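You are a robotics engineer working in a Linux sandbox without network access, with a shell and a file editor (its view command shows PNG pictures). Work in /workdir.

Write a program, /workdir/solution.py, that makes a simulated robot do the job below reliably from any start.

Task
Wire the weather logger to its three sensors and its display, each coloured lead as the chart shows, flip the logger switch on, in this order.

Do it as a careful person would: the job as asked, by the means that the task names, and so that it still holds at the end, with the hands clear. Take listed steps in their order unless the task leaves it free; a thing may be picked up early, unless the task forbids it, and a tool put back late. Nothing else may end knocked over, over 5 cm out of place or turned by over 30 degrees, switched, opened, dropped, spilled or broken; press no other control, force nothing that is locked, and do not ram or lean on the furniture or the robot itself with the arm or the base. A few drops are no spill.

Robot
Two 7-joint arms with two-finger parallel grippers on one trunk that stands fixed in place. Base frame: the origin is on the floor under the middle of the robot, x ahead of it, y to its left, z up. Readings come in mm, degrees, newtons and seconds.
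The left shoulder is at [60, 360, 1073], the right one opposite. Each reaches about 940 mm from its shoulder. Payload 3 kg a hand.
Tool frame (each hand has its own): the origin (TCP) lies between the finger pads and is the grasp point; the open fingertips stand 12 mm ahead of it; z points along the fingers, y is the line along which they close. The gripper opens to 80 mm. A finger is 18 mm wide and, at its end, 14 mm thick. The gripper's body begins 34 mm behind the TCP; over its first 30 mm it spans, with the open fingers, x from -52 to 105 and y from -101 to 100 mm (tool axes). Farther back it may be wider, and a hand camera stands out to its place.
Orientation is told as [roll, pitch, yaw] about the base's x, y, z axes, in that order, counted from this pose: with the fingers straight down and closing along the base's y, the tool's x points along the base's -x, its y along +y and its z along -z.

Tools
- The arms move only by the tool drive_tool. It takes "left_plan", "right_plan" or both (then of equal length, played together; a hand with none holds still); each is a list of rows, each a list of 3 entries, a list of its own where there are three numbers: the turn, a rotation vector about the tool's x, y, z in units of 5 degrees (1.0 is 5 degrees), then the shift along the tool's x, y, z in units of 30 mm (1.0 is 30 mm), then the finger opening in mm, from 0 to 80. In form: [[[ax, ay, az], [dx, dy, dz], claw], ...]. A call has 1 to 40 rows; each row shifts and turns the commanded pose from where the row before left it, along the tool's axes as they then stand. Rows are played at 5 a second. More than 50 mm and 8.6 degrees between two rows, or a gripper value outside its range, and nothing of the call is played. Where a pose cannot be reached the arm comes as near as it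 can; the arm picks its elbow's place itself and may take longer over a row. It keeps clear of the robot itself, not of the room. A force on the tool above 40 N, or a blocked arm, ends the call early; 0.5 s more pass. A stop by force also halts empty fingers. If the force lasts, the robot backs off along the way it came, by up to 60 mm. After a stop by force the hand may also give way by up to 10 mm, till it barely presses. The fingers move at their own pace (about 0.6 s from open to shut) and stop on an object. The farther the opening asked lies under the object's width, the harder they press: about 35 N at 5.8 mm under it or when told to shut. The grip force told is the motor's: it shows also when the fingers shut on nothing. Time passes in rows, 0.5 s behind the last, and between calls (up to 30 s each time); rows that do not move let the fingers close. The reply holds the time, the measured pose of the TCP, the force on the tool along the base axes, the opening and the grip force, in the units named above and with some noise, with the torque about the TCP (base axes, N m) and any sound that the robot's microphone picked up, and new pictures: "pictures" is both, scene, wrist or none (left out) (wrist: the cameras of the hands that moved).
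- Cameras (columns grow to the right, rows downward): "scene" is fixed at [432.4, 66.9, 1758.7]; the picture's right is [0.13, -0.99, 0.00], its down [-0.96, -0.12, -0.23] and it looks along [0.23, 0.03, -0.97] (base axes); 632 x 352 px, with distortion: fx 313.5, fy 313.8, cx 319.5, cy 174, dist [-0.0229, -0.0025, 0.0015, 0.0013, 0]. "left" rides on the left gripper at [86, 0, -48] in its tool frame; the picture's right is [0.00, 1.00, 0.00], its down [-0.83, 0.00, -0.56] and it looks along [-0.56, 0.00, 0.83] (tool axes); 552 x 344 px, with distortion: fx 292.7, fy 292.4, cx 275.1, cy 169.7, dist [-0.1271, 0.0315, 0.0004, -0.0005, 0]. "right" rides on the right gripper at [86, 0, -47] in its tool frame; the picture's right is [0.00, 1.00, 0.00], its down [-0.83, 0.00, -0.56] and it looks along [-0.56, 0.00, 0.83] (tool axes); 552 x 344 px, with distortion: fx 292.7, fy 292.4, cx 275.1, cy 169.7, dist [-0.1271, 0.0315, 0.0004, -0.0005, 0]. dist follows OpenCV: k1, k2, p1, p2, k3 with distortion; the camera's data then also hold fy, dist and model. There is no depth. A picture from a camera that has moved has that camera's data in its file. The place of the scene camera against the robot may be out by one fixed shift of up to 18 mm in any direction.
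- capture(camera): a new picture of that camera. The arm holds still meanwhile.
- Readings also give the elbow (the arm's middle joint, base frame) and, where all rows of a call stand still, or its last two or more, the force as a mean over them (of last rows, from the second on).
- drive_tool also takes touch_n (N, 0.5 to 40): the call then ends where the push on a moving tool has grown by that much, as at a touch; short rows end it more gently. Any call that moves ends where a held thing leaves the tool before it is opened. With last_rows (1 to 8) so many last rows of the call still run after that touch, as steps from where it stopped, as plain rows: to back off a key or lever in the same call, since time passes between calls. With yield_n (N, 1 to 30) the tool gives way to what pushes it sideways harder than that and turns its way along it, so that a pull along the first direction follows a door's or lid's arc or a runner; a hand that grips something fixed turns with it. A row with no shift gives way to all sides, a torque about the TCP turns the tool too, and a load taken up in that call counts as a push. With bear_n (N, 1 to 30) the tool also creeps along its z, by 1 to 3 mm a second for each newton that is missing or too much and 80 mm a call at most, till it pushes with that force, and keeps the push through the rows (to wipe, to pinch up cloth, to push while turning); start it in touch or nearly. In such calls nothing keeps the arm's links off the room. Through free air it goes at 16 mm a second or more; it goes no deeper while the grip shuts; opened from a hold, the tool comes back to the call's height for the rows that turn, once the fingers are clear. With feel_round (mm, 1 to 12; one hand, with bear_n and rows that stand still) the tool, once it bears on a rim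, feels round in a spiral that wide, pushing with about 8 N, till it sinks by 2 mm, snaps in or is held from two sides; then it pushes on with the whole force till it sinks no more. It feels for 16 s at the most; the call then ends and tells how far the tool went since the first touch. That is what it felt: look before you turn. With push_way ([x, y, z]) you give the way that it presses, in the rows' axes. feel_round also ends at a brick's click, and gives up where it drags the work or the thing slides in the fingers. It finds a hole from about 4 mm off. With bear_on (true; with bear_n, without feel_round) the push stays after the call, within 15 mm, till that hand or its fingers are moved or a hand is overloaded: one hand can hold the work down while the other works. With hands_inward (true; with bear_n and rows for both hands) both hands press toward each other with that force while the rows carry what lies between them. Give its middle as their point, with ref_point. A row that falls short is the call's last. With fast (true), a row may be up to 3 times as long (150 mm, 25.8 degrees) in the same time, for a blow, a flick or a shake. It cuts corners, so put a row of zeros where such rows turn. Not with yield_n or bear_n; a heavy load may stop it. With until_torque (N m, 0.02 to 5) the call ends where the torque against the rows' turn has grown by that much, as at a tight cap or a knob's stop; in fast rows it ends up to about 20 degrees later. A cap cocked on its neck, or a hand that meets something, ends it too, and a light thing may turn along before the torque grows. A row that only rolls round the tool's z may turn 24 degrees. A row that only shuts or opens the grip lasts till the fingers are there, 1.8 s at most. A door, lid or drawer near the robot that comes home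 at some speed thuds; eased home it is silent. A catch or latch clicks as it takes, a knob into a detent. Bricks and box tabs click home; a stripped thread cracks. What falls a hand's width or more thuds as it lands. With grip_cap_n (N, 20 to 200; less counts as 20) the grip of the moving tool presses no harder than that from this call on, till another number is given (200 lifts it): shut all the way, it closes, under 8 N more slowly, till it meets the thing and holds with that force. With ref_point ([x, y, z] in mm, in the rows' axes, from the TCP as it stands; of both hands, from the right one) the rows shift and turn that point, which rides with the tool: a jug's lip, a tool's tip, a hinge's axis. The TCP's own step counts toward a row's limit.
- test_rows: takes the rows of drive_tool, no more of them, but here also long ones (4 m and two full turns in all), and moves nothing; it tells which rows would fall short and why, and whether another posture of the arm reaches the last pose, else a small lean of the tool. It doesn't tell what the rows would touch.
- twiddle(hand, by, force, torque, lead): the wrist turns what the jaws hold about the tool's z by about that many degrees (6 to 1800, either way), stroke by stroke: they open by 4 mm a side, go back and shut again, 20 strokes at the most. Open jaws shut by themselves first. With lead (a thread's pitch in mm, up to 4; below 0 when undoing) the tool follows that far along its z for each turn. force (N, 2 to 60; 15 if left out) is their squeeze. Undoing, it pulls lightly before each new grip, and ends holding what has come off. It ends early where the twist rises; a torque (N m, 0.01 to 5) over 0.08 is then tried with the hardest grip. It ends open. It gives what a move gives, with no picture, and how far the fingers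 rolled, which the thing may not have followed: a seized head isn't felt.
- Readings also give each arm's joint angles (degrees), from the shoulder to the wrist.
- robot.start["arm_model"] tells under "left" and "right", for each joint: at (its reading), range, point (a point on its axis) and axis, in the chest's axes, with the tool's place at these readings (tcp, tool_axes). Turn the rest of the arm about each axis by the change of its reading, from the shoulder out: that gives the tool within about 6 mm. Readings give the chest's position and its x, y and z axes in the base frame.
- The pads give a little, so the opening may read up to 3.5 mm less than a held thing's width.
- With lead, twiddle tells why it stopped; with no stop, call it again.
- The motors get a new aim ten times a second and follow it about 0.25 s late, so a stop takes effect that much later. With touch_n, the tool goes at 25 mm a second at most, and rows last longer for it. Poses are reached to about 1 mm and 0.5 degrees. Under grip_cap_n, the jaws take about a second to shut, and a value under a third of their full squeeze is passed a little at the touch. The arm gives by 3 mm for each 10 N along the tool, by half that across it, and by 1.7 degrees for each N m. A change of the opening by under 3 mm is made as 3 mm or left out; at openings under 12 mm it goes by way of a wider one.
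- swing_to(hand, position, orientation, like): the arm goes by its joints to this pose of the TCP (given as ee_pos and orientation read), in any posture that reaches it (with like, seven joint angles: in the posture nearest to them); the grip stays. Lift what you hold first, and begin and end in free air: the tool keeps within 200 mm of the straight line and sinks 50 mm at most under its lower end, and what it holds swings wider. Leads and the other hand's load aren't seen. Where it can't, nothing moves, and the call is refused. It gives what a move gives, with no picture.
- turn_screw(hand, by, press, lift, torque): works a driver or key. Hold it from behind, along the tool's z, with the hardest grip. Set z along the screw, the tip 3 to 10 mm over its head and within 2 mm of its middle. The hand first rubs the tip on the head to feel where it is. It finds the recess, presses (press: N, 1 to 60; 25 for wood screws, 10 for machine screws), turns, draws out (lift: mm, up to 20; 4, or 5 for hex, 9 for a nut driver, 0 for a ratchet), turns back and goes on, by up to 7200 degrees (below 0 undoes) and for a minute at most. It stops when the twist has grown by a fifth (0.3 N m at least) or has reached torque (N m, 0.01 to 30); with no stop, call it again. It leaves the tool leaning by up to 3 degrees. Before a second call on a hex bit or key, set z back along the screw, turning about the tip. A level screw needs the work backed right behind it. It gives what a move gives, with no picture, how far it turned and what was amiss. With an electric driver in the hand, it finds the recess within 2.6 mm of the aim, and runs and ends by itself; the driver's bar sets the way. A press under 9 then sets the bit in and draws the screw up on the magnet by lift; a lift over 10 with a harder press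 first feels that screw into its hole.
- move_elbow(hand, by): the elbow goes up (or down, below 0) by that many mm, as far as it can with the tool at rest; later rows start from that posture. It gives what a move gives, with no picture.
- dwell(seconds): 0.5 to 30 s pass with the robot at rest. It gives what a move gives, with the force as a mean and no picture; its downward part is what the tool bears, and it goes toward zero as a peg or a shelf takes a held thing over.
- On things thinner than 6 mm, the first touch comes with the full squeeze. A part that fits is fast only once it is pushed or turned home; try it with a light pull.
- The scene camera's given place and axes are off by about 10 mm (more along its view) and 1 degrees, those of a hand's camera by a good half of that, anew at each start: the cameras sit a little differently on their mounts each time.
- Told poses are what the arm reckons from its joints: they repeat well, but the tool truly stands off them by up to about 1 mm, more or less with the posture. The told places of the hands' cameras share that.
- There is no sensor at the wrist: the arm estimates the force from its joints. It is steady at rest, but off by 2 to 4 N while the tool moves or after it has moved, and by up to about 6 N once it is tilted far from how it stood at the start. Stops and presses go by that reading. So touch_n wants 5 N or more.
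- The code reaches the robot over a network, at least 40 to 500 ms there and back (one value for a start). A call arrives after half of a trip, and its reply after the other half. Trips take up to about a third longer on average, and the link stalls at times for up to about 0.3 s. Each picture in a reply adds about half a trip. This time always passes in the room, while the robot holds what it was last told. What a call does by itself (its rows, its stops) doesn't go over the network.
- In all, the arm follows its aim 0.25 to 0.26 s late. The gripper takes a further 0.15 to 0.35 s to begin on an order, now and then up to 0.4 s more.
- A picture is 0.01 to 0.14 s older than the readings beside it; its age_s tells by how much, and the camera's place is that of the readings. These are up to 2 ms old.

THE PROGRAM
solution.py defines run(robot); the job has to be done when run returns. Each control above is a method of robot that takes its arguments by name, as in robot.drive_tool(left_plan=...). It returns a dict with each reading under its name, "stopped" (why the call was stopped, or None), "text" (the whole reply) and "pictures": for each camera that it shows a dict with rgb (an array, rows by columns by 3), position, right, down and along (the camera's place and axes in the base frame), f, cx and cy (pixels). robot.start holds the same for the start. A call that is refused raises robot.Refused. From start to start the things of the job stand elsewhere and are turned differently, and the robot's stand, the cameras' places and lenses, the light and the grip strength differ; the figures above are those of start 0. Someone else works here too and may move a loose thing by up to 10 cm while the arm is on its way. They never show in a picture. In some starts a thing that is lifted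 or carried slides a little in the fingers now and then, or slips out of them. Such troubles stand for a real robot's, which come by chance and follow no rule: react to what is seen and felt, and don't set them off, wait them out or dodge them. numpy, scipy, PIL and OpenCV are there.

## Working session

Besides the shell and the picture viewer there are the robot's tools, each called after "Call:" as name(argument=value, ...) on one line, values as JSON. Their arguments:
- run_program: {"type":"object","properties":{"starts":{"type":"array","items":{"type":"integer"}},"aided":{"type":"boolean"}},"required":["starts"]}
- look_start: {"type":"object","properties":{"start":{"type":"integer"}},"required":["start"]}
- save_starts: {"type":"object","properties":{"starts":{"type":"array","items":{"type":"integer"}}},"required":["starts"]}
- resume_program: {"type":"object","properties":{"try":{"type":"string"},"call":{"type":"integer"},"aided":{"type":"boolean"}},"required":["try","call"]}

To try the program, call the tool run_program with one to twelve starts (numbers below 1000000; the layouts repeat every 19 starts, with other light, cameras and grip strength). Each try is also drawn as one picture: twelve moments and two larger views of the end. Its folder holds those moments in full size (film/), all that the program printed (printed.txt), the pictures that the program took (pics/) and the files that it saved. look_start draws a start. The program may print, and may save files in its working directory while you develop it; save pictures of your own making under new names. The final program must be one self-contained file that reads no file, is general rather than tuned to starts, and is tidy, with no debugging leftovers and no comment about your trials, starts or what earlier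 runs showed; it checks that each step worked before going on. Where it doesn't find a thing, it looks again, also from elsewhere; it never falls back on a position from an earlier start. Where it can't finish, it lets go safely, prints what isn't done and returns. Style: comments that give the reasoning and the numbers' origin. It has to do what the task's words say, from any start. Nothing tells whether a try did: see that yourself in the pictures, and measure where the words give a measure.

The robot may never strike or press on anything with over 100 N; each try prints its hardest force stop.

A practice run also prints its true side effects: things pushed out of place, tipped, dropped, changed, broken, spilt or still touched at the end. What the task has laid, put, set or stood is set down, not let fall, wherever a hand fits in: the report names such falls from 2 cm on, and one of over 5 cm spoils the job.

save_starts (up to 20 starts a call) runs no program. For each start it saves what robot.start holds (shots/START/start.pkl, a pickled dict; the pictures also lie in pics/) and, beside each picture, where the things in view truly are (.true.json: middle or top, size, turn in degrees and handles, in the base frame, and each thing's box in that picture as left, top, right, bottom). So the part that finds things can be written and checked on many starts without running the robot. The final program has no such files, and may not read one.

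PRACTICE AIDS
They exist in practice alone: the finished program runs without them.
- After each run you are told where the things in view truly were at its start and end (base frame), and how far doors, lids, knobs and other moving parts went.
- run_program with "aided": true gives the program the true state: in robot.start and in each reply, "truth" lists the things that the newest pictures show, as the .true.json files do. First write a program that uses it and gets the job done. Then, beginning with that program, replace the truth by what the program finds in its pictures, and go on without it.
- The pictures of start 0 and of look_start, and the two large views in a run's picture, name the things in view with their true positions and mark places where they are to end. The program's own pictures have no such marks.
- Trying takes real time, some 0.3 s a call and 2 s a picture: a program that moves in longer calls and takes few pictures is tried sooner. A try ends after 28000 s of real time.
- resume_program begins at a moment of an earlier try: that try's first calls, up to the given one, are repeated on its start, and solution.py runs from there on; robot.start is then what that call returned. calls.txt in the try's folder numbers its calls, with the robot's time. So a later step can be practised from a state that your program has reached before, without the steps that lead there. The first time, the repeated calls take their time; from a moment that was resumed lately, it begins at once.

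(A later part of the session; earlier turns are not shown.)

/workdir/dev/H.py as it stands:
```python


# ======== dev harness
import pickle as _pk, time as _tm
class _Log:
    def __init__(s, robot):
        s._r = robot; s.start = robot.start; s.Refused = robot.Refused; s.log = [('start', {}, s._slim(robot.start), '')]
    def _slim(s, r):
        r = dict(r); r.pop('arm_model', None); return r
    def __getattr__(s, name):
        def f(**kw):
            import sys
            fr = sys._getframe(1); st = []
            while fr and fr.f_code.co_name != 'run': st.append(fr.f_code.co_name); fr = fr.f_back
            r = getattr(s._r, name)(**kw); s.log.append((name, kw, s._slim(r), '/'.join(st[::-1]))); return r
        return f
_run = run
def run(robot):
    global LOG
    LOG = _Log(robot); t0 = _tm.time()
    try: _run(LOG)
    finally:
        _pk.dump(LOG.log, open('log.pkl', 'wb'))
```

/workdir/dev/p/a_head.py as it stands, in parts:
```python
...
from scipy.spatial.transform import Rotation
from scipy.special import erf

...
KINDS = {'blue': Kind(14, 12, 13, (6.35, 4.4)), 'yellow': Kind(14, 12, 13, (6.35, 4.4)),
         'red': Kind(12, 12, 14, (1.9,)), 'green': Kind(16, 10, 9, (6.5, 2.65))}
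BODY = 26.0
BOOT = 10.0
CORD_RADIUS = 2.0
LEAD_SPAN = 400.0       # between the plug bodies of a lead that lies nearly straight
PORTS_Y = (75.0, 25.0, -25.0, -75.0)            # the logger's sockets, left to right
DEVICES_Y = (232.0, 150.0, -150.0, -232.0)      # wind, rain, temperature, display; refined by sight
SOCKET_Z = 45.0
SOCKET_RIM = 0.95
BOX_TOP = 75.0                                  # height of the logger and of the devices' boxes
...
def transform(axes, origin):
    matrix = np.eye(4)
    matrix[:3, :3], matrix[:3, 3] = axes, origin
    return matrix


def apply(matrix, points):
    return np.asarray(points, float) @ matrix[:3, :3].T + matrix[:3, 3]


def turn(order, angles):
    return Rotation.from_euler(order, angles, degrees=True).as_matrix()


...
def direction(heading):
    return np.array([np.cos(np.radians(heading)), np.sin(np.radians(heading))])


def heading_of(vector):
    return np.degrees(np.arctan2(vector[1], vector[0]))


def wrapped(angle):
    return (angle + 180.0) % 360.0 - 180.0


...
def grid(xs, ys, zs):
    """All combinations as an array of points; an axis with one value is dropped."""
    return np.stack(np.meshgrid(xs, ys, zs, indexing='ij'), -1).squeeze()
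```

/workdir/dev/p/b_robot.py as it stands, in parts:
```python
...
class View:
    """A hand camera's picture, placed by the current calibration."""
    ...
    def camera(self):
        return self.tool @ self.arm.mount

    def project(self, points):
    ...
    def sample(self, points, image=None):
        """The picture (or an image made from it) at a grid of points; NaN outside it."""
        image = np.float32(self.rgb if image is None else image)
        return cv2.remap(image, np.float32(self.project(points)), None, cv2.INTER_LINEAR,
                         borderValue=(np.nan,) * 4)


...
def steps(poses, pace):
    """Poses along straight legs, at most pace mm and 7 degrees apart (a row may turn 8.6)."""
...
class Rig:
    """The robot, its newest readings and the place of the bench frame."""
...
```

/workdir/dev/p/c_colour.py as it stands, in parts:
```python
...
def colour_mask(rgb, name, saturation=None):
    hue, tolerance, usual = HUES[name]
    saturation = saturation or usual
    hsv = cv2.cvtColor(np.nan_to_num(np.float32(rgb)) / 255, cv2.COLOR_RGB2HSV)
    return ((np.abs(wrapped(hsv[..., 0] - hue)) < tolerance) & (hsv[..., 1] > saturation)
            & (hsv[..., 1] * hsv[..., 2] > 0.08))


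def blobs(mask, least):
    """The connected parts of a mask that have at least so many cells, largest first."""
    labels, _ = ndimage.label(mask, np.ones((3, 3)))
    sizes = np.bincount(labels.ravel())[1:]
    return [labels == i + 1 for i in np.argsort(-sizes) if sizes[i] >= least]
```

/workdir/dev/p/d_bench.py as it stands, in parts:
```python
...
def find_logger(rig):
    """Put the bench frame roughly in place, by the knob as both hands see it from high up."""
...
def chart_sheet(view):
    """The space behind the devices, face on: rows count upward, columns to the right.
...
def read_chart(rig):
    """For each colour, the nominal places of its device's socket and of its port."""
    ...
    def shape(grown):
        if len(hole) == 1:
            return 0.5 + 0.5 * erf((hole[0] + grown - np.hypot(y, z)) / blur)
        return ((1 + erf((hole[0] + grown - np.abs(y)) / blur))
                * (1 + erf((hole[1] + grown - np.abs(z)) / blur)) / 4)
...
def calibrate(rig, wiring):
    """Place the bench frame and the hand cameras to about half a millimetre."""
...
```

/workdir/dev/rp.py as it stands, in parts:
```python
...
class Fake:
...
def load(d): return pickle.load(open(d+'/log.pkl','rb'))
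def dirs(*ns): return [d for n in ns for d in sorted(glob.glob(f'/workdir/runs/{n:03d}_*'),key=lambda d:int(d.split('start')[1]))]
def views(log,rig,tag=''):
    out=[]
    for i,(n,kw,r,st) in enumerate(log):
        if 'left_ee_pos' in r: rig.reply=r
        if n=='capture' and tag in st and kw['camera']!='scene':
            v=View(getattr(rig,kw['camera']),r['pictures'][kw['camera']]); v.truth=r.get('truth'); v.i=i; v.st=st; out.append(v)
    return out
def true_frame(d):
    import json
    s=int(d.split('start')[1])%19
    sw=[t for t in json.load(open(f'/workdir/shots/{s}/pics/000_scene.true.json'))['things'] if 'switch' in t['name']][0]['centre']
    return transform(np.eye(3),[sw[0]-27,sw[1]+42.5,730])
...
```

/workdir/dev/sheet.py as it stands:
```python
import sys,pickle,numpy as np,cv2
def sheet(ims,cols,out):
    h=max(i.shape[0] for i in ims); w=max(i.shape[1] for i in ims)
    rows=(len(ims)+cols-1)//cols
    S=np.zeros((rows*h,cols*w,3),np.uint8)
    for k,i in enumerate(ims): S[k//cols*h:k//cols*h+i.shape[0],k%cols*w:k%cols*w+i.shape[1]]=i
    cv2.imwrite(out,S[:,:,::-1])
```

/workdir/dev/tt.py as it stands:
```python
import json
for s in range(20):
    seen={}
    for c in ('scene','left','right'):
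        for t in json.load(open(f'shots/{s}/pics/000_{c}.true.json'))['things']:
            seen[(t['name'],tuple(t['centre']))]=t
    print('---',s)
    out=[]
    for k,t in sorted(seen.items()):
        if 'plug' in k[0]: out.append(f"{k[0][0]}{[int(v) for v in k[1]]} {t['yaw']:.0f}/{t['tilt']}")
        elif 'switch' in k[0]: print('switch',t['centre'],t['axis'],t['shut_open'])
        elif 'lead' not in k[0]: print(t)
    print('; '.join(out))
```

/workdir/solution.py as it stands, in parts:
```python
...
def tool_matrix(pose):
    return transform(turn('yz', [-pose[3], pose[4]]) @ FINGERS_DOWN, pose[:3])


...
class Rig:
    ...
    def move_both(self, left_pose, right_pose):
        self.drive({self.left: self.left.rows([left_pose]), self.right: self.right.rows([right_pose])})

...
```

```bash
cd /workdir; cat > dev/v8.py <<'E'
from rp import *
ims=[]
for d in [d for d in dirs(7) if int(d.split('start')[1]) in (4,6,12,13)]:
    log=load(d); rig=Rig(Fake(log)); rig.frame=true_frame(d)
    for v in views(log,rig,'read_chart')[:2]: chart_sheet(v)
    V=views(log,rig)[-2:]
    for v in V:
        s=v.sample(grid(np.arange(60,-440,-1.0),np.arange(450,-300,-1.0),[6]))
        ims.append(np.nan_to_num(s).clip(0,255).astype(np.uint8))
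sheet(ims[:4],2,'dev/a.png')
E
python3 dev/v8.py; python3 dev/tt.py | head -60
```

```text
--- 0
switch [727.0, 40.0, 815.0] [0.0, -1.0, 0.0] [0.0, 22.0]
b[497, -60, 736] 178/90; b[516, 347, 736] -3/90; g[629, -30, 735] 173/90; g[679, 370, 735] -7/90; r[498, 268, 736] 14/90; r[549, -137, 736] -173/90; y[594, -148, 736] 179/90; y[601, 259, 736] -1/90
--- 1
switch [677.0, -10.0, 815.0] [0.0, -1.0, 0.0] [0.0, 22.0]
b[402, -169, 736] 171/90; b[465, 233, 736] -9/90; g[588, -185, 735] 179/90; g[597, 218, 735] -1/90; r[440, -144, 736] 171/90; r[502, 259, 736] -9/90; y[549, -108, 736] 175/90; y[582, 297, 736] -5/90
--- 2
switch [677.0, -10.0, 815.0] [0.0, -1.0, 0.0] [0.0, 22.0]
b[413, -191, 736] 171/90; b[479, 211, 736] -9/90; g[585, -157, 735] 171/90; g[587, 242, 735] -4/90; r[504, -79, 736] 167/90; r[598, 318, 736] -18/90; y[561, -51, 736] 173/90; y[639, 346, 736] -10/90
--- 3
switch [677.0, -10.0, 815.0] [0.0, -1.0, 0.0] [0.0, 22.0]
b[370, -171, 736] 165/90; b[475, 222, 736] -15/90; g[598, -151, 735] 180/90; g[598, 252, 735] 0/90; r[489, -194, 736] 176/90; r[516, 213, 736] -4/90; y[555, 282, 736] 0/90; y[558, -125, 736] -180/90
--- 4
switch [777.0, -60.0, 815.0] [0.0, -1.0, 0.0] [0.0, 22.0]
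b[481, -237, 736] 168/90; b[565, 161, 736] -12/90; g[684, -217, 735] 179/90; g[690, 186, 735] -1/90; r[611, 182, 736] 1/90; r[618, -226, 736] -179/90; y[642, -127, 736] 173/90; y[692, 277, 736] -7/90
--- 5
switch [677.0, -110.0, 815.0] [0.0, -1.0, 0.0] [0.0, 22.0]
b[450, 156, 736] 4/90; b[481, -250, 736] -176/90; g[593, -242, 735] 178/90; g[604, 160, 735] -2/90; r[513, -286, 736] -180/90; r[513, 122, 736] 0/90; y[551, -272, 736] 179/90; y[559, 135, 736] -1/90
--- 6
switch [677.0, -110.0, 815.0] [0.0, -1.0, 0.0] [0.0, 22.0]
b[428, -262, 736] 173/90; b[476, 142, 736] -7/90; g[585, -286, 735] 180/90; g[588, 117, 735] 0/90; r[513, 99, 736] 1/90; r[542, -305, 736] -179/90; y[557, 191, 736] -1/90; y[603, -212, 736] -166/88
--- 7
switch [777.0, 40.0, 815.0] [0.0, -1.0, 0.0] [0.0, 22.0]
b[545, 280, 736] 3/90; b[569, -127, 736] -177/90; g[683, 278, 735] 2/90; g[697, -125, 735] -178/90; r[592, 340, 736] 2/90; r[606, -67, 736] -178/90; y[652, -107, 736] -180/90; y[652, 300, 736] 0/90
--- 8
switch [677.0, -10.0, 815.0] [0.0, -1.0, 0.0] [0.0, 22.0]
b[433, -146, 736] 179/90; b[440, 261, 736] -1/90; g[510, 361, 735] 33/90; g[629, -18, 735] -172/90; r[509, 232, 736] 4/90; r[538, -175, 736] -176/90; y[566, 212, 736] 6/90; y[605, -193, 736] -173/90
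--- 9
switch [677.0, 40.0, 815.0] [0.0, -1.0, 0.0] [0.0, 22.0]
b[450, -69, 736] 180/90; b[452, 338, 736] 0/90; g[585, -151, 735] 177/90; g[604, 252, 735] -3/90; r[505, 304, 736] 0/90; r[509, -104, 736] -180/90; y[548, -137, 736] 178/90; y[560, 270, 736] -2/90
--- 10
switch [677.0, -10.0, 815.0] [0.0, -1.0, 0.0] [0.0, 22.0]
b[428, 227, 736] 1/90; b[438, -179, 736] -179/90; g[609, -65, 735] 176/90; g[638, 336, 735] -7/88; r[502, -206, 736] 177/90; r[525, 201, 736] -3/90; y[570, 258, 736] 5/90; y[606, -147, 736] -175/90
--- 11
switch [677.0, -10.0, 815.0] [0.0, -1.0, 0.0] [0.0, 22.0]
b[437, 203, 736] 4/90; b[463, -203, 736] -176/90; g[601, 232, 735] 1/90; g[605, -167, 735] 171/90; r[493, 199, 736] 6/90; r[537, -207, 736] -174/90; y[635, -73, 736] -175/90; y[640, 334, 736] 0/89
--- 12
switch [677.0, -10.0, 815.0] [0.0, -1.0, 0.0] [0.0, 22.0]
b[425, 211, 736] 5/90; b[460, -195, 736] -175/90; g[600, 191, 735] 0/90; g[602, -212, 735] -180/90; r[517, 258, 736] 16/90; r[610, -139, 736] -166/89; y[565, -102, 736] 171/90; y[576, 296, 736] 11/90
--- 13
switch [677.0, -10.0, 815.0] [0.0, -1.0, 0.0] [0.0, 22.0]
b[431, -118, 736] 179/90; b[435, 289, 736] -1/90; g[588, -160, 735] 180/90; g[592, 243, 735] 0/90; r[480, -196, 736] 179/90; r[489, 212, 736] -1/90; y[513, 299, 736] 3/90; y[537, -107, 736] -177/90
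--- 14
switch [677.0, -110.0, 815.0] [0.0, -1.0, 0.0] [0.0, 22.0]
b[421, 133, 736] 7/90; b[473, -271, 736] -173/90; g[595, 131, 735] 0/90; g[596, -272, 735] -180/90; r[497, 118, 736] 1/90; r[506, -290, 736] -179/90; y[544, 110, 736] 1/90; y[550, -297, 736] -179/90
--- 15
switch [677.0, -10.0, 815.0] [0.0, -1.0, 0.0] [0.0, 22.0]
b[423, -161, 736] 172/90; b[478, 242, 736] -8/90; g[596, -128, 735] 179/90; g[604, 274, 735] -1/90; r[505, -111, 736] 174/90; r[547, 295, 736] -6/90; y[614, -45, 736] 177/90; y[634, 361, 736] -5/90
--- 16
switch [677.0, -110.0, 815.0] [0.0, -1.0, 0.0] [0.0, 22.0]
b[423, -206, 736] 170/90; b[491, 195, 736] -10/90; g[583, 106, 735] 0/90; g[585, -297, 735] -180/90; r[489, -305, 736] 177/90; r[512, 102, 736] -3/90; y[552, -257, 736] -180/90; y[552, 149, 736] 0/90
--- 17
switch [677.0, -10.0, 815.0] [0.0, -1.0, 0.0] [0.0, 22.0]
b[418, -198, 736] 172/90; b[478, 204, 736] -8/90; g[587, -121, 735] 178/90; g[600, 282, 735] -2/90; r[487, -178, 736] 176/90; r[515, 229, 736] -4/90; y[546, -134, 736] 180/90; y[547, 273, 736] 0/90
--- 18
switch [677.0, -10.0, 815.0] [0.0, -1.0, 0.0] [0.0, 22.0]
b[436, -140, 736] 178/90; b[448, 267, 736] -2/90; g[586, 211, 735] 1/90; g[594, -192, 735] -179/90; r[485, -186, 736] 176/90; r[518, 220, 736] -5/88; y[507, 289, 736] 2/90; y[526, -118, 736] -177/90
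--- 19
switch [727.0, 40.0, 815.0] [0.0, -1.0, 0.0] [0.0, 22.0]
b[497, -60, 736] 178/90; b[516, 347, 736] -3/90; g[629, -30, 735] 173/90; g[679, 370, 735] -7/90; r[498, 268, 736] 14/90; r[549, -137, 736] -173/90; y[594, -148, 736] 179/90; y[601, 259, 736] -1/90
```

View /workdir/dev/a.png

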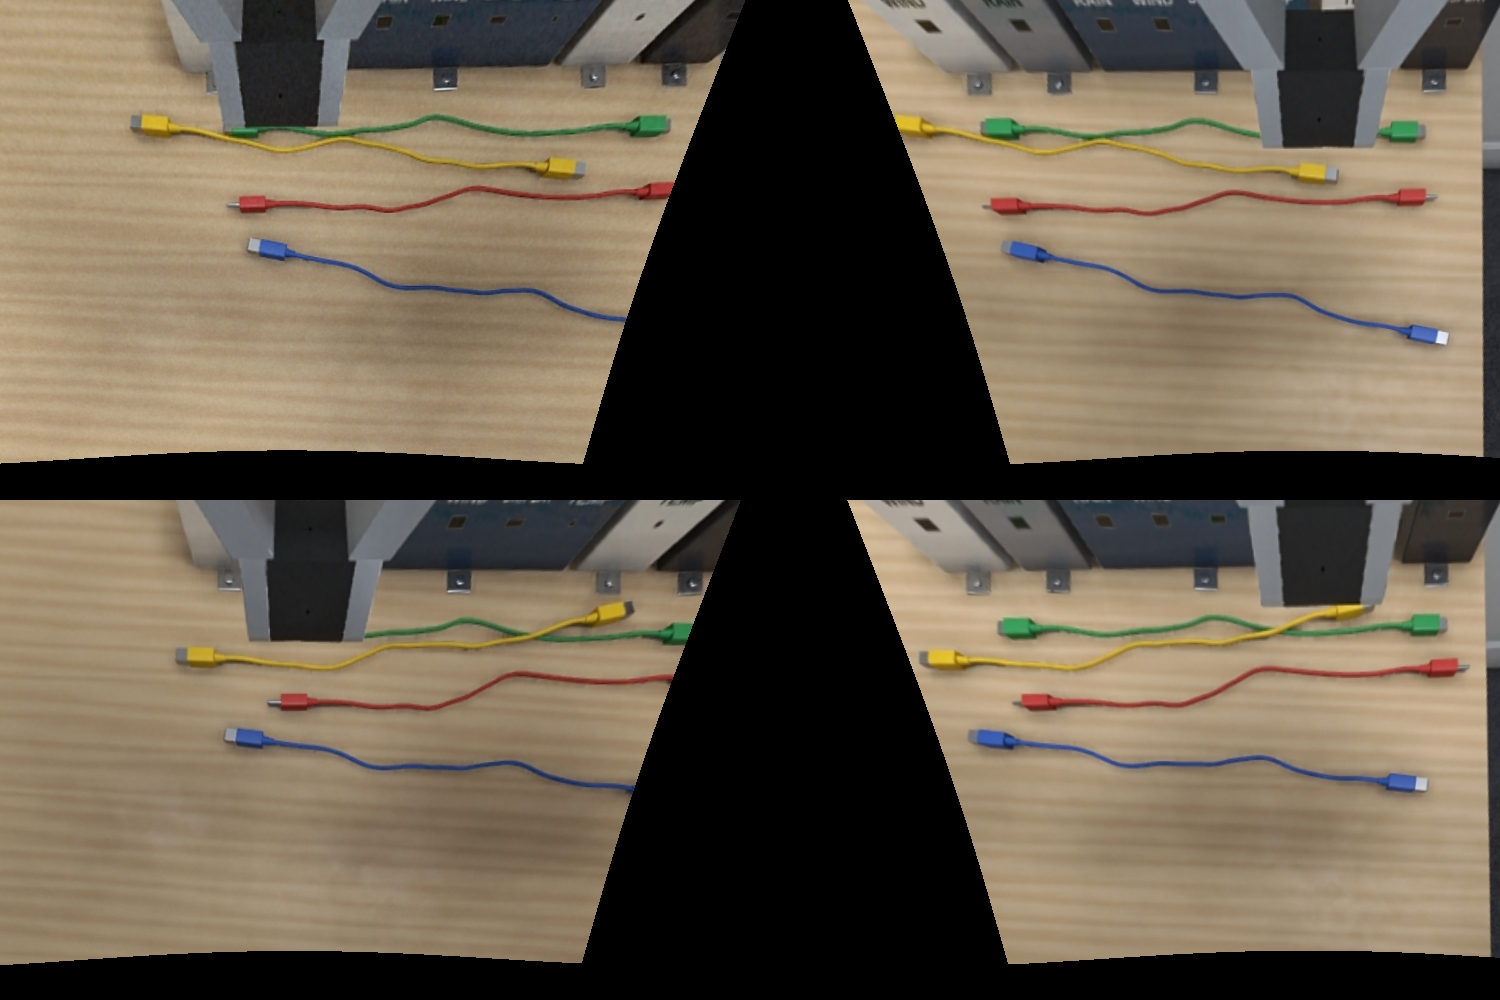

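```bash
cd /workdir; cat > dev/v9.py <<'E'
from rp import *
ims=[]
for s in (0,1,4,5,7,9):
    st=pickle.load(open(f'shots/{s}/start.pkl','rb'))
    rig=Rig(Fake([(0,0,st)])); rig.frame=true_frame(f'start{s}')
    v=View(rig.left,st['pictures']['scene'])
    im=v.sample(grid(np.arange(400,-600,-2.5),np.arange(1300,-500,-2.5),[0]))
    im=np.nan_to_num(im).clip(0,255).astype(np.uint8)
    for y in (0,400,800): cv2.line(im,(int((1300-y)/2.5),0),(int((1300-y)/2.5),400),(255,0,255),1)
    for x in (0,-400): cv2.line(im,(0,int((400-x)/2.5)),(720,int((400-x)/2.5)),(255,0,255),1)
    ims.append(im)
sheet(ims,2,'dev/a.png')
m=st['arm_model']['left']
print(m)
E
python3 dev/v9.py
```

```text
{'at': [2.57, -18.57, 4.87, 126.82, 1.6, 71.76, 6.7], 'range': [[-164.0, 164.0], [-99.0, 99.0], [-164.0, 164.0], [6.0, 174.0], [-164.0, 164.0], [-33.0, 179.0], [-209.0, 119.0]], 'point': [[60.0, 360.0, 0.0], [60.0, 360.0, 0.0], [-40.5, 364.5, 299.5], [37.0, 354.0, 325.7], [424.5, 306.3, 283.4], [424.5, 306.3, 283.4], [511.8, 296.1, 176.3]], 'axis': [[0.0, 0.0, -1.0], [0.0449, 0.999, 0.0], [0.3182, -0.0143, -0.9479], [0.1251, 0.9918, 0.027], [-0.943, 0.1104, 0.314], [0.1164, 0.9932, 0.0004], [0.001, -0.0006, 1.0]], 'slides': [False, False, False, False, False, False, False], 'tcp': [511.7, 296.2, 76.3], 'tool_axes': [[-1.0, -0.0003, 0.001], [-0.0003, 1.0, 0.0006], [-0.001, 0.0006, -1.0]]}
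```

View /workdir/dev/a.png

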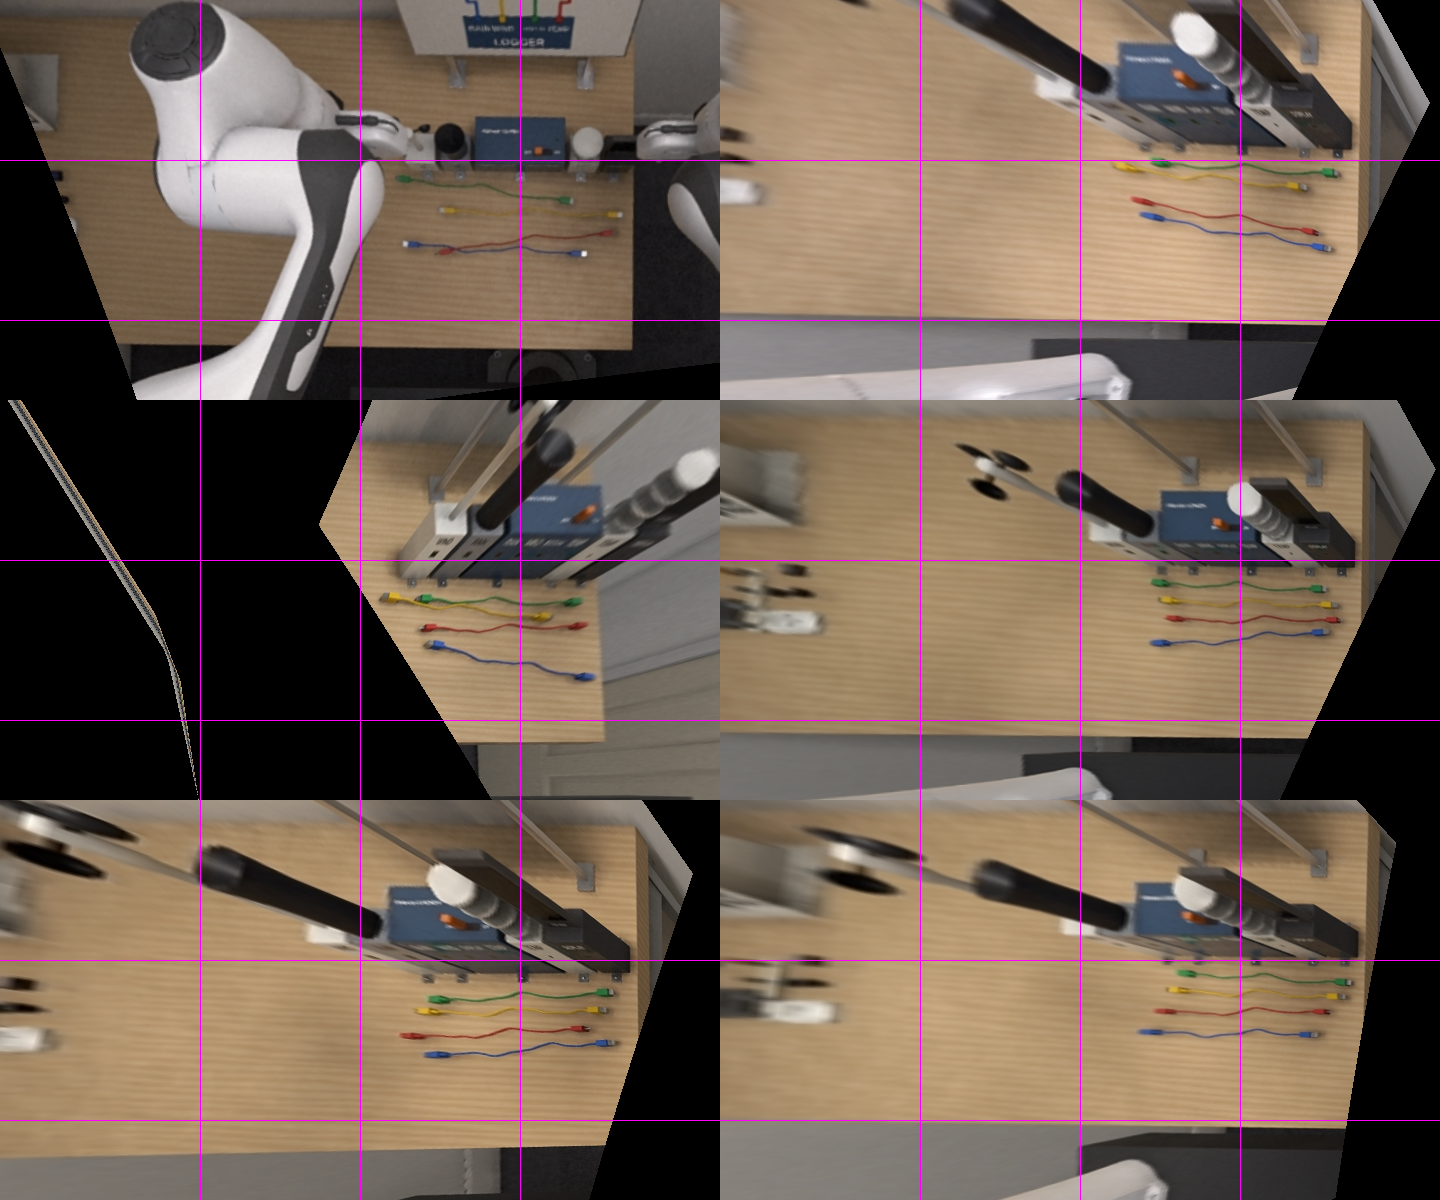

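```bash
cd /workdir
cat > dev/mk.sh <<'E'
#!/bin/sh
# mk.sh [experiment]: parts (+ experiment) + logging harness -> solution.py
cd /workdir; cat dev/p/*.py $1 dev/H.py > solution.py; python3 -m py_compile solution.py
E
chmod +x dev/mk.sh
cat > dev/e8.py <<'E'
def run(robot):
    rig=Rig(robot)
    rig.move_both((450,450,980,0,0),(450,-350,980,0,0))
    out={}
    for arm,ys in ((rig.left,range(-200,901,100)),(rig.right,range(-350,551,100))):
        for x in (300,380,460,540,620,720):
            for y in ys:
                for sg in (1,-1):
                    poses=[(x,y,900,32,sg*60),(x,y,746,32,sg*60)]+[(x,y,746,32,sg*h) for h in range(0,211,10)]
                    rows=[];b=arm.tool
                    for p in poses:
                        a=tool_matrix(np.array(p,float)); s=np.linalg.inv(b)@a; b=a
                        rows.append([(Rotation.from_matrix(s[:3,:3]).as_rotvec(degrees=True)/5).tolist(),(s[:3,3]/30).tolist(),80])
                    r=robot.test_rows(**{arm.side+'_plan':rows})
                    out[arm.side,x,y,sg]=r
    import pickle; pickle.dump(out,open('reach.pkl','wb'))
    print(out['left',460,300,1])
E
dev/mk.sh dev/e8.py
```

```text
(no output)
```

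Call:
run_program(starts=[1], aided=true)

```text
start 1: the program ran to its end; ended at 28 s after 265 calls; force stops 0; side effects: none; picture: runs/008_start1/film.png
truly, at the start (base frame, mm): blue lead middle [433.0, 32.0, 733.0]; blue plug middle [465.0, 233.0, 736.0], turned -9.0 degrees; blue plug middle [402.0, -169.0, 736.0], turned 171.0 degrees; red lead middle [471.0, 58.0, 733.0]; red plug middle [502.0, 259.0, 736.0], turned -9.0 degrees; red plug middle [440.0, -144.0, 736.0], turned 171.0 degrees; yellow lead middle [566.0, 95.0, 733.0]; yellow plug middle [582.0, 297.0, 736.0], turned -5.0 degrees; yellow plug middle [549.0, -108.0, 736.0], turned 175.0 degrees; green lead middle [593.0, 16.0, 733.0]; green plug middle [597.0, 218.0, 735.0], turned -1.0 degrees; green plug middle [588.0, -185.0, 735.0], turned 179.0 degrees; logger switch middle [677.0, -10.0, 815.0], slid to 0.0 (shut 0.0, open 22.0)
truly, at the end (base frame, mm): blue lead middle [433.0, 32.0, 733.0]; blue plug middle [465.0, 233.0, 736.0], turned -9.0 degrees; blue plug middle [402.0, -169.0, 736.0], turned 171.0 degrees; red lead middle [471.0, 58.0, 733.0]; red plug middle [502.0, 259.0, 736.0], turned -9.0 degrees; red plug middle [440.0, -144.0, 736.0], turned 171.0 degrees; yellow lead middle [566.0, 95.0, 733.0]; yellow plug middle [582.0, 297.0, 736.0], turned -5.0 degrees; yellow plug middle [549.0, -108.0, 736.0], turned 175.0 degrees; green lead middle [593.0, 16.0, 733.0]; green plug middle [597.0, 218.0, 735.0], turned -1.0 degrees; green plug middle [588.0, -185.0, 735.0], turned 179.0 degrees; logger switch middle [677.0, -10.0, 815.0], slid to 0.0 (shut 0.0, open 22.0)
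truly, parts that move: logger switch slides from 0 (shut) to 22 (open) mm: 0 at the start, 0 to 0 on the way, 0 at the end
{'stopped': None, 'text': 'left hand would fall short: row 19, 20, 21, 22, 23, 24 (row 19: joint 2, 7 at its end (1 is at the shoulder); short by 1.0 mm and 5.0 degrees; another posture of the arm reaches the last pose)', 'left hand would fall short': 'row 19, 20, 21, 22, 23, 24 (row 19: joint 2, 7 at its end (1 is at the shoulder); short by 1.0 mm and 5.0 degrees; another posture of the arm reaches the last pose)', 'truth': [{'name': 'blue lead', 'centre': [433.0, 32.0, 733.0], 'corners': [[405.0, -147.0, 736.0], [405.0, -147.0, 736.0], [462.0, 211.0, 736.0], [462.0, 211.0, 736.0]], 'top_z': 736.0}, {'name': 'blue plug', 'centre': [465.0, 233.0, 736.0], 'size': [14.0, 12.0, 49.0], 'yaw': -9.0, 'tilt': 90, 'foot_top_z': [730.0, 742.0]}, {'name': 'blue plug', 'centre': [402.0, -169.0, 736.0], 'size': [14.0, 12.0, 49.0], 'yaw': 171.0, 'tilt': 90, 'foot_top_z': [730.0, 742.0]}, {'name': 'red lead', 'centre': [471.0, 58.0, 733.0], 'corners': [[443.0, -121.0, 736.0], [443.0, -121.0, 736.0], [498.0, 237.0, 736.0], [498.0, 237.0, 736.0]], 'top_z': 736.0}, {'name': 'red plug', 'centre': [502.0, 259.0, 736.0], 'size': [12.0, 12.0, 50.0], 'yaw': -9.0, 'tilt': 90, 'foot_top_z': [730.0, 742.0]}, {'name': 'red plug', 'centre': [440.0, -144.0, 736.0], 'size': [12.0, 12.0, 50.0], 'yaw': 171.0, 'tilt': 90, 'foot_top_z': [730.0, 742.0]}, {'name': 'yellow lead', 'centre': [566.0, 95.0, 733.0], 'corners': [[551.0, -86.0, 736.0], [551.0, -86.0, 736.0], [580.0, 275.0, 736.0], [580.0, 275.0, 736.0]], 'top_z': 736.0}, {'name': 'yellow plug', 'centre': [582.0, 297.0, 736.0], 'size': [14.0, 12.0, 49.0], 'yaw': -5.0, 'tilt': 90, 'foot_top_z': [730.0, 742.0]}, {'name': 'yellow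 plug', 'centre': [549.0, -108.0, 736.0], 'size': [14.0, 12.0, 49.0], 'yaw': 175.0, 'tilt': 90, 'foot_top_z': [730.0, 742.0]}, {'name': 'green lead', 'centre': [593.0, 16.0, 733.0], 'corners': [[597.0, 197.0, 735.0], [588.0, -165.0, 735.0], [588.0, -165.0, 735.0], [597.0, 197.0, 735.0]], 'top_z': 735.0}, {'name': 'green plug', 'centre': [597.0, 218.0, 735.0], 'size': [16.0, 10.0, 45.0], 'yaw': -1.0, 'tilt': 90, 'foot_top_z': [730.0, 740.0]}, {'name': 'green plug', 'centre': [588.0, -185.0, 735.0], 'size': [16.0, 10.0, 45.0], 'yaw': 179.0, 'tilt': 90, 'foot_top_z': [730.0, 740.0]}, {'name': 'logger switch', 'centre': [677.0, -10.0, 815.0], 'handles': [[677.0, -10.0, 816.0]], 'moves': 'slides', 'axis': [0.0, -1.0, 0.0], 'now': 0.0, 'shut_open': [0.0, 22.0]}], 'pictures': {}}
```

```bash
cd /workdir; cat > dev/v10.py <<'E'
import pickle,re
o=pickle.load(open('runs/008_start1/reach.pkl','rb'))
def lim(r):
    m=re.search(r'row ([\d, ]+)',r['text'])
    if 'short' not in r['text'] or not m: return '210'
    rows=[int(x) for x in m.group(1).replace(',',' ').split()]
    k=25
    while k-1 in rows: k-=1
    return str((k-4)*10)+('*' if min(rows)<k else '') if k>3 else 'X'
for side,ys in (('left',range(-200,901,100)),('right',range(-350,551,100))):
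    print(side); print('    '+''.join(f'{y:>10}' for y in ys))
    for x in (720,620,540,460,380,300):
        print(x,''.join(f"{lim(o[side,x,y,-1])+'/'+lim(o[side,x,y,1]):>10}" for y in ys))
for k in [('left',300,300,-1),('left',380,400,-1),('left',300,500,-1),('right',720,250,1),('right',720,350,1)]: print(k,o[k]['text'][:230])
print([ {k:v for k,v in r.items() if k!='truth'} for r in o.values() if 'short' not in r['text']][:1])
E
python3 dev/v10.py
```

```text
left
          -200      -100         0       100       200       300       400       500       600       700       800       900
720      70*/X   110/40*    140/80   150/100   210/120   210/130   210/140   210/150   120/150    80/140   50*/120    10*/80
620    130/40*    160/80   210/100   210/120   210/130   210/140   210/150   210/160   210/170   210/170    90/160   50*/140
540      160/X     210/X   210/110   210/120   210/140   210/150   210/160   210/170   210/180   210/180   210/180    80/170
460    200/60*    210/90   210/110   210/120   210/140   210/150   210/170   210/180   210/190   210/190   210/190   190/190
380    210/80*    210/90   210/110   210/120   210/140   210/150   210/170   210/120   210/110   210/200   210/200   200/200
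300    210/60*    210/90   210/100   210/110  210*/130 210*/150* 210*/180*     210/X   210/120   210/210  210/210*   200/210
right
          -350      -250      -150       -50        50       150       250       350       450       550
720    140/210   130/210   110/170    90/150    60/130   20*/100       X/X       X/X       X/X       X/X
620    150/210   140/210   120/210   110/210    90/180    60/150   20*/110       X/X       X/X       X/X
540    150/210   140/210   130/210   110/210   100/210    80/190     X/150    X/100*       X/X       X/X
460    160/210   150/210   130/210   120/210   100/210    90/210   60*/180   10*/130       X/X       X/X
380    160/210   150/210   130/210   110/210   100/210    90/210   70*/210   30*/160     X/90*       X/X
300     X/210*  140/210*   80/210*   110/210    90/210   80*/210   40*/210     X/180    X/130*       X/X
('left', 300, 300, -1) left hand would fall short: row 1, 2, 3, 4, 5, 6, 7, 8 (row 1: joint 4 at its end (1 is at the shoulder); short by 89.0 mm and 26.0 degrees; another posture of the arm reaches the last pose)
('left', 380, 400, -1) every row is in reach
('left', 300, 500, -1) every row is in reach
('right', 720, 250, 1) right hand would fall short: row 2, 3, 4, 5, 6, 7, 8, 9, 10, 11, 12, 13, 14, 15, 16, 17, 18, 19, 20, 21, 22, 23, 24 (row 2: the arm is stretched; short by 125.0 mm and 0.0 degrees; no clear posture reaches the last pose from here)
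('right', 720, 350, 1) right hand would fall short: row 1, 2, 3, 4, 5, 6, 7, 8, 9, 10, 11, 12, 13, 14, 15, 16, 17, 18, 19, 20, 21, 22, 23, 24 (row 1: the arm is stretched; short by 83.0 mm and 7.0 degrees; no clear posture reaches the last pose from her
[{'stopped': None, 'text': 'every row is in reach', 'every row is in reach': '', 'pictures': {}}]
```

```bash
cd /workdir
cat > dev/p/e_space.py <<'E'
# ---------------------------------------------------------------- what is in the hand's way

# An upright box: its lower and upper bounds, grown sideways by a radius (which makes cylinders).
Solid = namedtuple('Solid', 'low high radius')


def column(x, y, radius, bottom, top):
    return Solid((x, y, bottom), (x, y, top), radius)


FIXTURES = [
    Solid((0, -103, 0), (110, 103, BOX_TOP), 0),                            # logger
    *(Solid((0, y - 34, 0), (68, y + 34, BOX_TOP), 0) for y in DEVICES_Y),
    *(Solid((-24, y - 11, 0), (0, y + 11, 4), 0) for y in (0, *DEVICES_Y)),  # screw tabs
    column(34, DEVICES_Y[0], 8, 0, 155), column(34, DEVICES_Y[0], 48, 155, 182),  # wind mast and cups
    column(34, DEVICES_Y[1], 33, 0, 146),                                   # rain funnel
    column(34, DEVICES_Y[2], 32, 0, 133),                                   # radiation shield
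    Solid((22, DEVICES_Y[3] - 40, 0), (40, DEVICES_Y[3] + 40, 163), 0),     # display
    Solid((165, -260, 0), (300, 260, 600), 0),                              # chart
]
ABOVE_ALL = 225.0       # a TCP height at which the hand clears every device by 25 mm


def finger_boxes(opening):
    """Bounds in the tool frame of each finger's tip and of its thicker root."""
    return [((-9, side * opening / 2, back), (9, side * (opening / 2 + thick), front))
            for side in (1, -1) for thick, back, front in ((14, -6, 12), (27, -34, -6))]


HAND_BOXES = [((-20, -103, -60), (20, 103, -34)), ((-31, -103, -110), (31, 103, -60)),  # body
              ((-52, -16, -81), (-31, 16, -46)),                                        # box on its front
              ((70, -16, -95), (96, 16, -51)), ((96, -16, -95), (108, 16, -69)),        # camera
              ((-45, -97, -200), (45, 45, -110))]                                       # wrist


def clearance(poses, opening, solids=()):
    """The least gap that the hand leaves to the fixtures and to more solids on its way through poses."""
    hand = np.concatenate([
        grid(*(np.linspace(a, b, int(abs(b - a) / 16) + 2) for a, b in zip(*box))).reshape(-1, 3)
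        for box in HAND_BOXES + finger_boxes(opening)])
    points = np.concatenate([apply(tool_matrix(pose), hand) for pose in [poses[0], *steps(poses, 12.0)]])
    least = np.inf
    for low, high, radius in [*FIXTURES, *solids]:
        out = np.maximum(np.maximum(low - points, points - high), 0)
        least = min(least, np.hypot(np.maximum(np.hypot(*out.T[:2]) - radius, 0), out[:, 2]).min())
    return least


E
cat > dev/p/f_leads.py <<'E'
# ---------------------------------------------------------------- seeing the leads

# The middle of a plug's body, the way its nose points, and how far it is tipped from lying flat.
Plug = namedtuple('Plug', 'colour x y z heading pitch roll')
TABLE = grid(np.arange(-440, 100.0), np.arange(-300, 900.0), [0])     # the work area in 1 mm cells


def plug_matrix(plug):
    return transform(turn('xyz', [plug.roll, plug.pitch, plug.heading]), plug[1:4])


def plug_solids(plug):
    spots = apply(plug_matrix(plug), grid([-12, 0, 10, 20], [0], [0]))
    return [column(x, y, 8, 0, z + 6) for x, y, z in spots]


def plug_parts(colour):
    """Corners of the coloured parts in the plug's own frame: body, boot and the start of the cord."""
    def ring(x, radius):
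        return [(x, *radius * direction(angle)) for angle in range(0, 360, 45)]
    kind, rear = KINDS[colour], -BODY / 2
    body = np.array(list(product((-0.5, 0.5), repeat=3))) * [BODY, kind.width, kind.height]
    return [body, ring(rear, BOOT_RADII[0]) + ring(rear - BOOT, BOOT_RADII[1]),
            ring(rear, CORD_RADIUS) + ring(rear - BOOT - 12, CORD_RADIUS)]


def outline(view, corners):
    pixels = view.project(corners)
    return pixels[cv2.convexHull(np.float32(pixels), returnPoints=False)[:, 0]]


def covered(view, shapes):
    """The pixels that convex shapes, each given by its corners, cover."""
    mask = np.zeros(view.raw.shape[:2], np.uint8)
    for corners in shapes:
        cv2.fillConvexPoly(mask, np.int32(np.round(outline(view, corners))), 1)
    return mask > 0


def fingers_in(view):
    shapes = [apply(view.tool, list(product(*zip(*box)))) for box in finger_boxes(view.opening)]
    return ndimage.binary_dilation(covered(view, shapes), iterations=2)


def depth_inside(polygon, pixels):
    """How far each pixel lies inside a convex polygon."""
    edges = np.roll(polygon, -1, 0) - polygon
    normals = edges[:, ::-1] * [-1, 1] / (np.linalg.norm(edges, axis=1, keepdims=True) + 1e-9)
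    return (pixels @ normals.T - (polygon * normals).sum(1)).min(1)


def fit_plug(views, plug, leeway=(20, 20, 2, 60, 8, 15)):
    """Move a plug till its outline covers its colour in the views.

    Gives the plug and the overlap (0 to 1) in the worst view. The leeway tells how far each of
    the plug's six numbers may stray.
    """
    def parts(trial):
        return [apply(plug_matrix(trial), part) for part in plug_parts(plug.colour)]

    def cover(values, view, pixels):
        polygons = [outline(view, part) for part in parts(Plug(plug.colour, *values[:6]))]
        inside = np.max([depth_inside(polygon, pixels) for polygon in polygons], 0)
        return expit((inside + values[6]) / soft)       # the seventh value takes up the mask's own bias

    def misfit(values):
        errors = [cover(values, view, pixels) - seen for view, pixels, seen in patches]
        return np.concatenate(errors + [(values - start) / (*leeway, 1.0)])

    start = values = np.array([*plug[1:], 0.0])
    for soft, margin in ((2.0, 16), (0.6, 6)):          # in pixels: first a wide catch, then sharp
        patches = []
        for view in views:
            near = covered(view, parts(Plug(plug.colour, *values[:6]))[:2])
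            near = ndimage.binary_dilation(near, iterations=margin) & ~fingers_in(view)
            if not near.any():
                return plug, 0.0
            seen = ndimage.gaussian_filter(np.float32(colour_mask(view.rgb, plug.colour)), 1.6 * soft)
            patches.append((view, np.argwhere(near)[:, ::-1], seen[near]))
        values = least_squares(misfit, values, x_scale=(1, 1, 1, 4, 4, 8, 1), max_nfev=15).x
    pairs = [(cover(values, view, pixels) > 0.5, seen > 0.5) for view, pixels, seen in patches]
    found = Plug(plug.colour, *values[:3], wrapped(values[3]), *values[4:6])
    return found, min((a & b).sum() / ((a | b).sum() + 1.0) for a, b in pairs)


def lead_cells(view, colour, height):
    """The cells of the table over which, at some height, a lead's colour shows."""
    seen = view.sample(TABLE + [0, 0, height], colour_mask(view.rgb, colour) & ~fingers_in(view)) > 0.5
    past_the_row = min(view.camera[1, 3], ROW_END) < np.minimum(TABLE[..., 1], view.camera[1, 3])
    return seen & ((TABLE[..., 0] < -3) | past_the_row)


def find_plugs(view, colour):
    """The loose plugs of a colour that a view shows, each with its overlap."""
    cells, found = lead_cells(view, colour, 7), []
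    # A disc of 9 mm fits into a plug's body, but not into the 4 mm cord.
    disc = cv2.getStructuringElement(cv2.MORPH_ELLIPSE, (9, 9))
    for blob in blobs(cv2.morphologyEx(np.uint8(cells), cv2.MORPH_OPEN, disc), 150)[:4]:
        middle = TABLE[blob].mean(0)
        axis = np.linalg.svd(TABLE[blob] - middle, full_matrices=False)[2][0]
        around = TABLE[cells & ~blob] - middle
        if (around[np.linalg.norm(around, axis=1) < 40] @ axis).sum() > 0:      # the cord leaves at the rear
            axis = -axis
        guess = Plug(colour, *middle[:2], KINDS[colour].height / 2, heading_of(axis), 0.0, 0.0)
        found.append(fit_plug([view], guess, leeway=(20, 20, 0.1, 60, 0.5, 0.5)))
    return found


E
python3 - <<'E'
p='/workdir/dev/p/a_head.py'; s=open(p).read()
s=s.replace("import erf","import erf, expit").replace("BOOT = 10.0\n","BOOT, BOOT_RADII = 10.0, (4.0, 2.6)\n").replace("; refined by sight","").replace("SOCKET_Z = 45.0","ROW_END = 270.0\nSOCKET_Z = 45.0")
open(p,'w').write(s)
E
cat >> dev/rp.py <<'E'
def true_plugs(truth,frame):
    out=[]
    for t in truth or []:
        if t['name'].endswith('plug'):
            c=t['name'].split()[0]; h=wrapped(t['yaw']+90); p=apply(np.linalg.inv(frame),t['centre']); p[:2]+=(5-KINDS[c].nose/2)*direction(h)
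            out.append(Plug(c,*p,h,t.get('tilt',0)-90,0))
    return out
def perr(p,T):
    T=[t for t in T if t.colour==p.colour]
    if not T: return np.full(4,np.nan)
    t=min(T,key=lambda t:np.hypot(t.x-p.x,t.y-p.y)); d=np.array([p.x-t.x,p.y-t.y])
    return np.array([d@direction(t.heading),d@direction(t.heading+90),p.z-t.z,wrapped(p.heading-t.heading)])
def crop(v,p,r=40,k=4,mask=True):
    c=v.project(np.array(p[1:4])); M=np.float32([[k,0,(r-c[0])*k],[0,k,(r-c[1])*k]])
    im=cv2.warpAffine(np.clip(v.rgb,0,255).astype(np.uint8),M,(2*r*k,2*r*k),flags=cv2.INTER_CUBIC)
    if mask:
        m=cv2.warpAffine(np.float32(colour_mask(v.rgb,p.colour)),M,(2*r*k,2*r*k))>.5
        im[m&~ndimage.binary_erosion(m)]=(255,0,255)
    for part in plug_parts(p.colour):
        o=outline(v,apply(plug_matrix(p),part)); cv2.polylines(im,[np.int32((o-c+r)*k+.5)],True,(255,255,255),1)
    return im[::-1,::-1]
np.set_printoptions(suppress=True,precision=2,linewidth=200)
E
cat > dev/v11.py <<'E'
from rp import *
import time
ims=[]
for d in [d for d in dirs(7) if int(d.split('start')[1]) in (4,6,12,13)]:
    log=load(d); F=Fake(log); rig=Rig(F); find_logger(rig); w=read_chart(rig)
    F.i=max(i for i,l in enumerate(log) if 'read_chart' in l[3]); calibrate(rig,w)
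    for v in views(log,rig)[-2:]:
        T=true_plugs(v.truth,rig.frame); t0=time.time(); E=[]
        for c in KINDS:
            for p,q in find_plugs(v,c): E.append([*perr(p,T),q]); ims.append(crop(v,p,25,3))
        print(d[-7:],len(T),len(E),round(time.time()-t0,1),np.abs(E).max(0),np.array(E)[:,4])
sheet(ims[:50],10,'dev/a.png')
E
python3 dev/v11.py
```

```text
_start4 8 6 1.0 [3.12 2.25 0.21 1.53 0.88] [0.84 0.87 0.86 0.88 0.82 0.85]
_start4 8 8 1.1 [1.29 1.04 0.21 3.27 0.91] [0.88 0.91 0.87 0.84 0.85 0.89 0.85 0.84]
_start6 8 5 0.8 [3.18 1.08 0.56 1.86 0.87] [0.84 0.84 0.87 0.77 0.86]
_start6 8 7 1.1 [2.64 1.89 0.56 2.64 0.87] [0.87 0.86 0.84 0.84 0.81 0.82 0.81]
start12 8 6 1.0 [1.97 1.66 0.16 1.46 0.89] [0.85 0.87 0.86 0.83 0.84 0.89]
start12 8 6 1.0 [1.82 2.33 0.16 2.7  0.87] [0.87 0.83 0.85 0.86 0.76 0.71]
start13 8 6 1.0 [3.05 1.78 0.49 1.09 0.89] [0.86 0.87 0.84 0.85 0.89 0.84]
start13 8 7 1.1 [  1.26   1.17   0.49 177.34   0.9 ] [0.86 0.83 0.85 0.85 0.88 0.89 0.9 ]
```

View /workdir/dev/a.png

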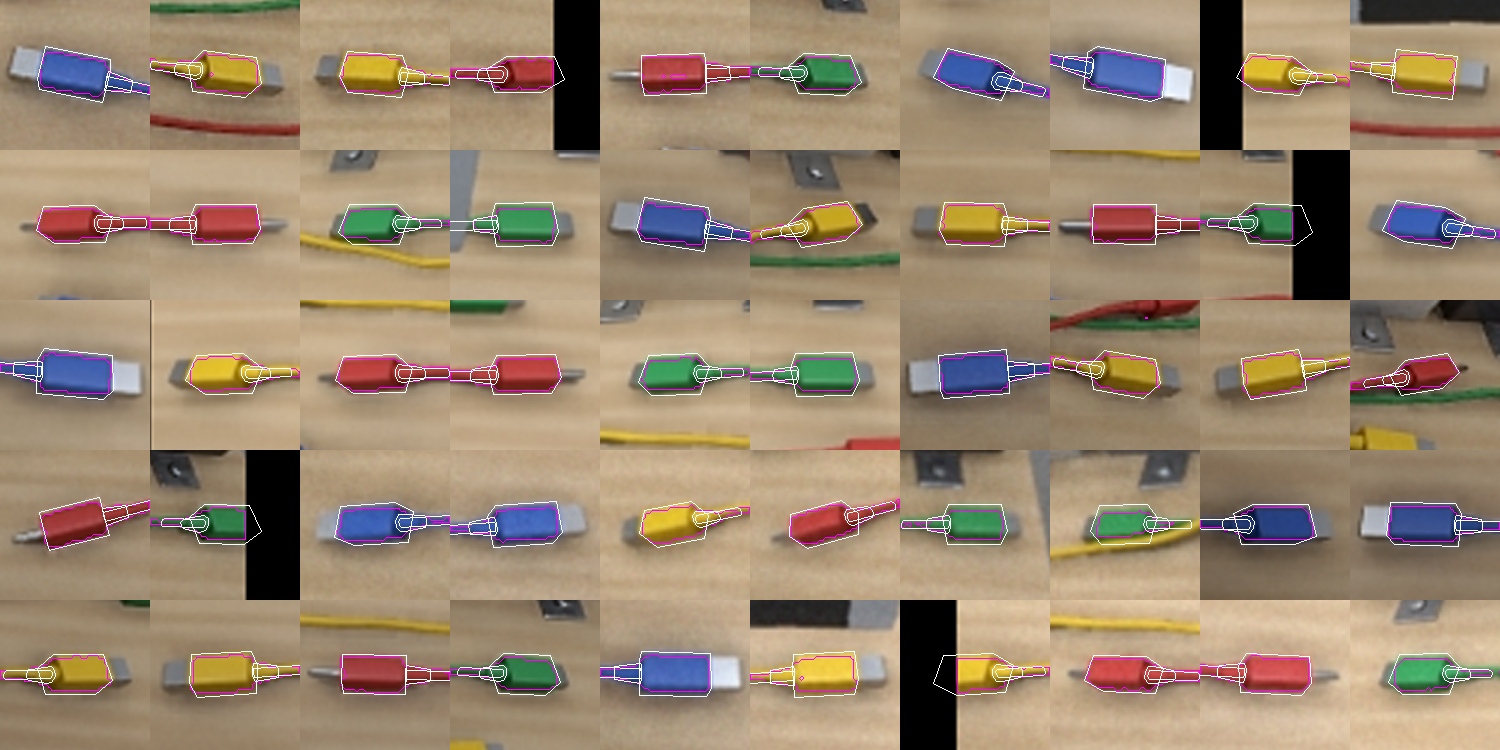

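```bash
cd /workdir; cat > dev/v12.py <<'E'
from rp import *
ims=[]
for s in range(19):
    st=pickle.load(open(f'shots/{s}/start.pkl','rb'))
    print(s,np.round(np.array(st['right_ee_pos'])-true_frame(f'start{s}')[:3,3]),end='; ')
    if s in (0,4,6,14): ims.append(st['pictures']['scene']['rgb'])
sheet(ims,2,'dev/a.png')
E
python3 dev/v12.py
```

```text
0 [ -61. -285.  364.]; 1 [-122. -177.  344.]; 2 [-108. -288.  348.]; 3 [  -6. -254.  398.]; 4 [-111. -223.  383.]; 5 [-173. -184.  407.]; 6 [-134. -172.  424.]; 7 [-137. -222.  371.]; 8 [-126. -265.  342.]; 9 [ -89. -206.  349.]; 10 [-167. -250.  351.]; 11 [ -38. -314.  429.]; 12 [ -19. -211.  410.]; 13 [  -6. -300.  422.]; 14 [-182. -275.  359.]; 15 [-124. -293.  349.]; 16 [ -94. -254.  349.]; 17 [-158. -231.  390.]; 18 [ -84. -268.  432.]; 
```

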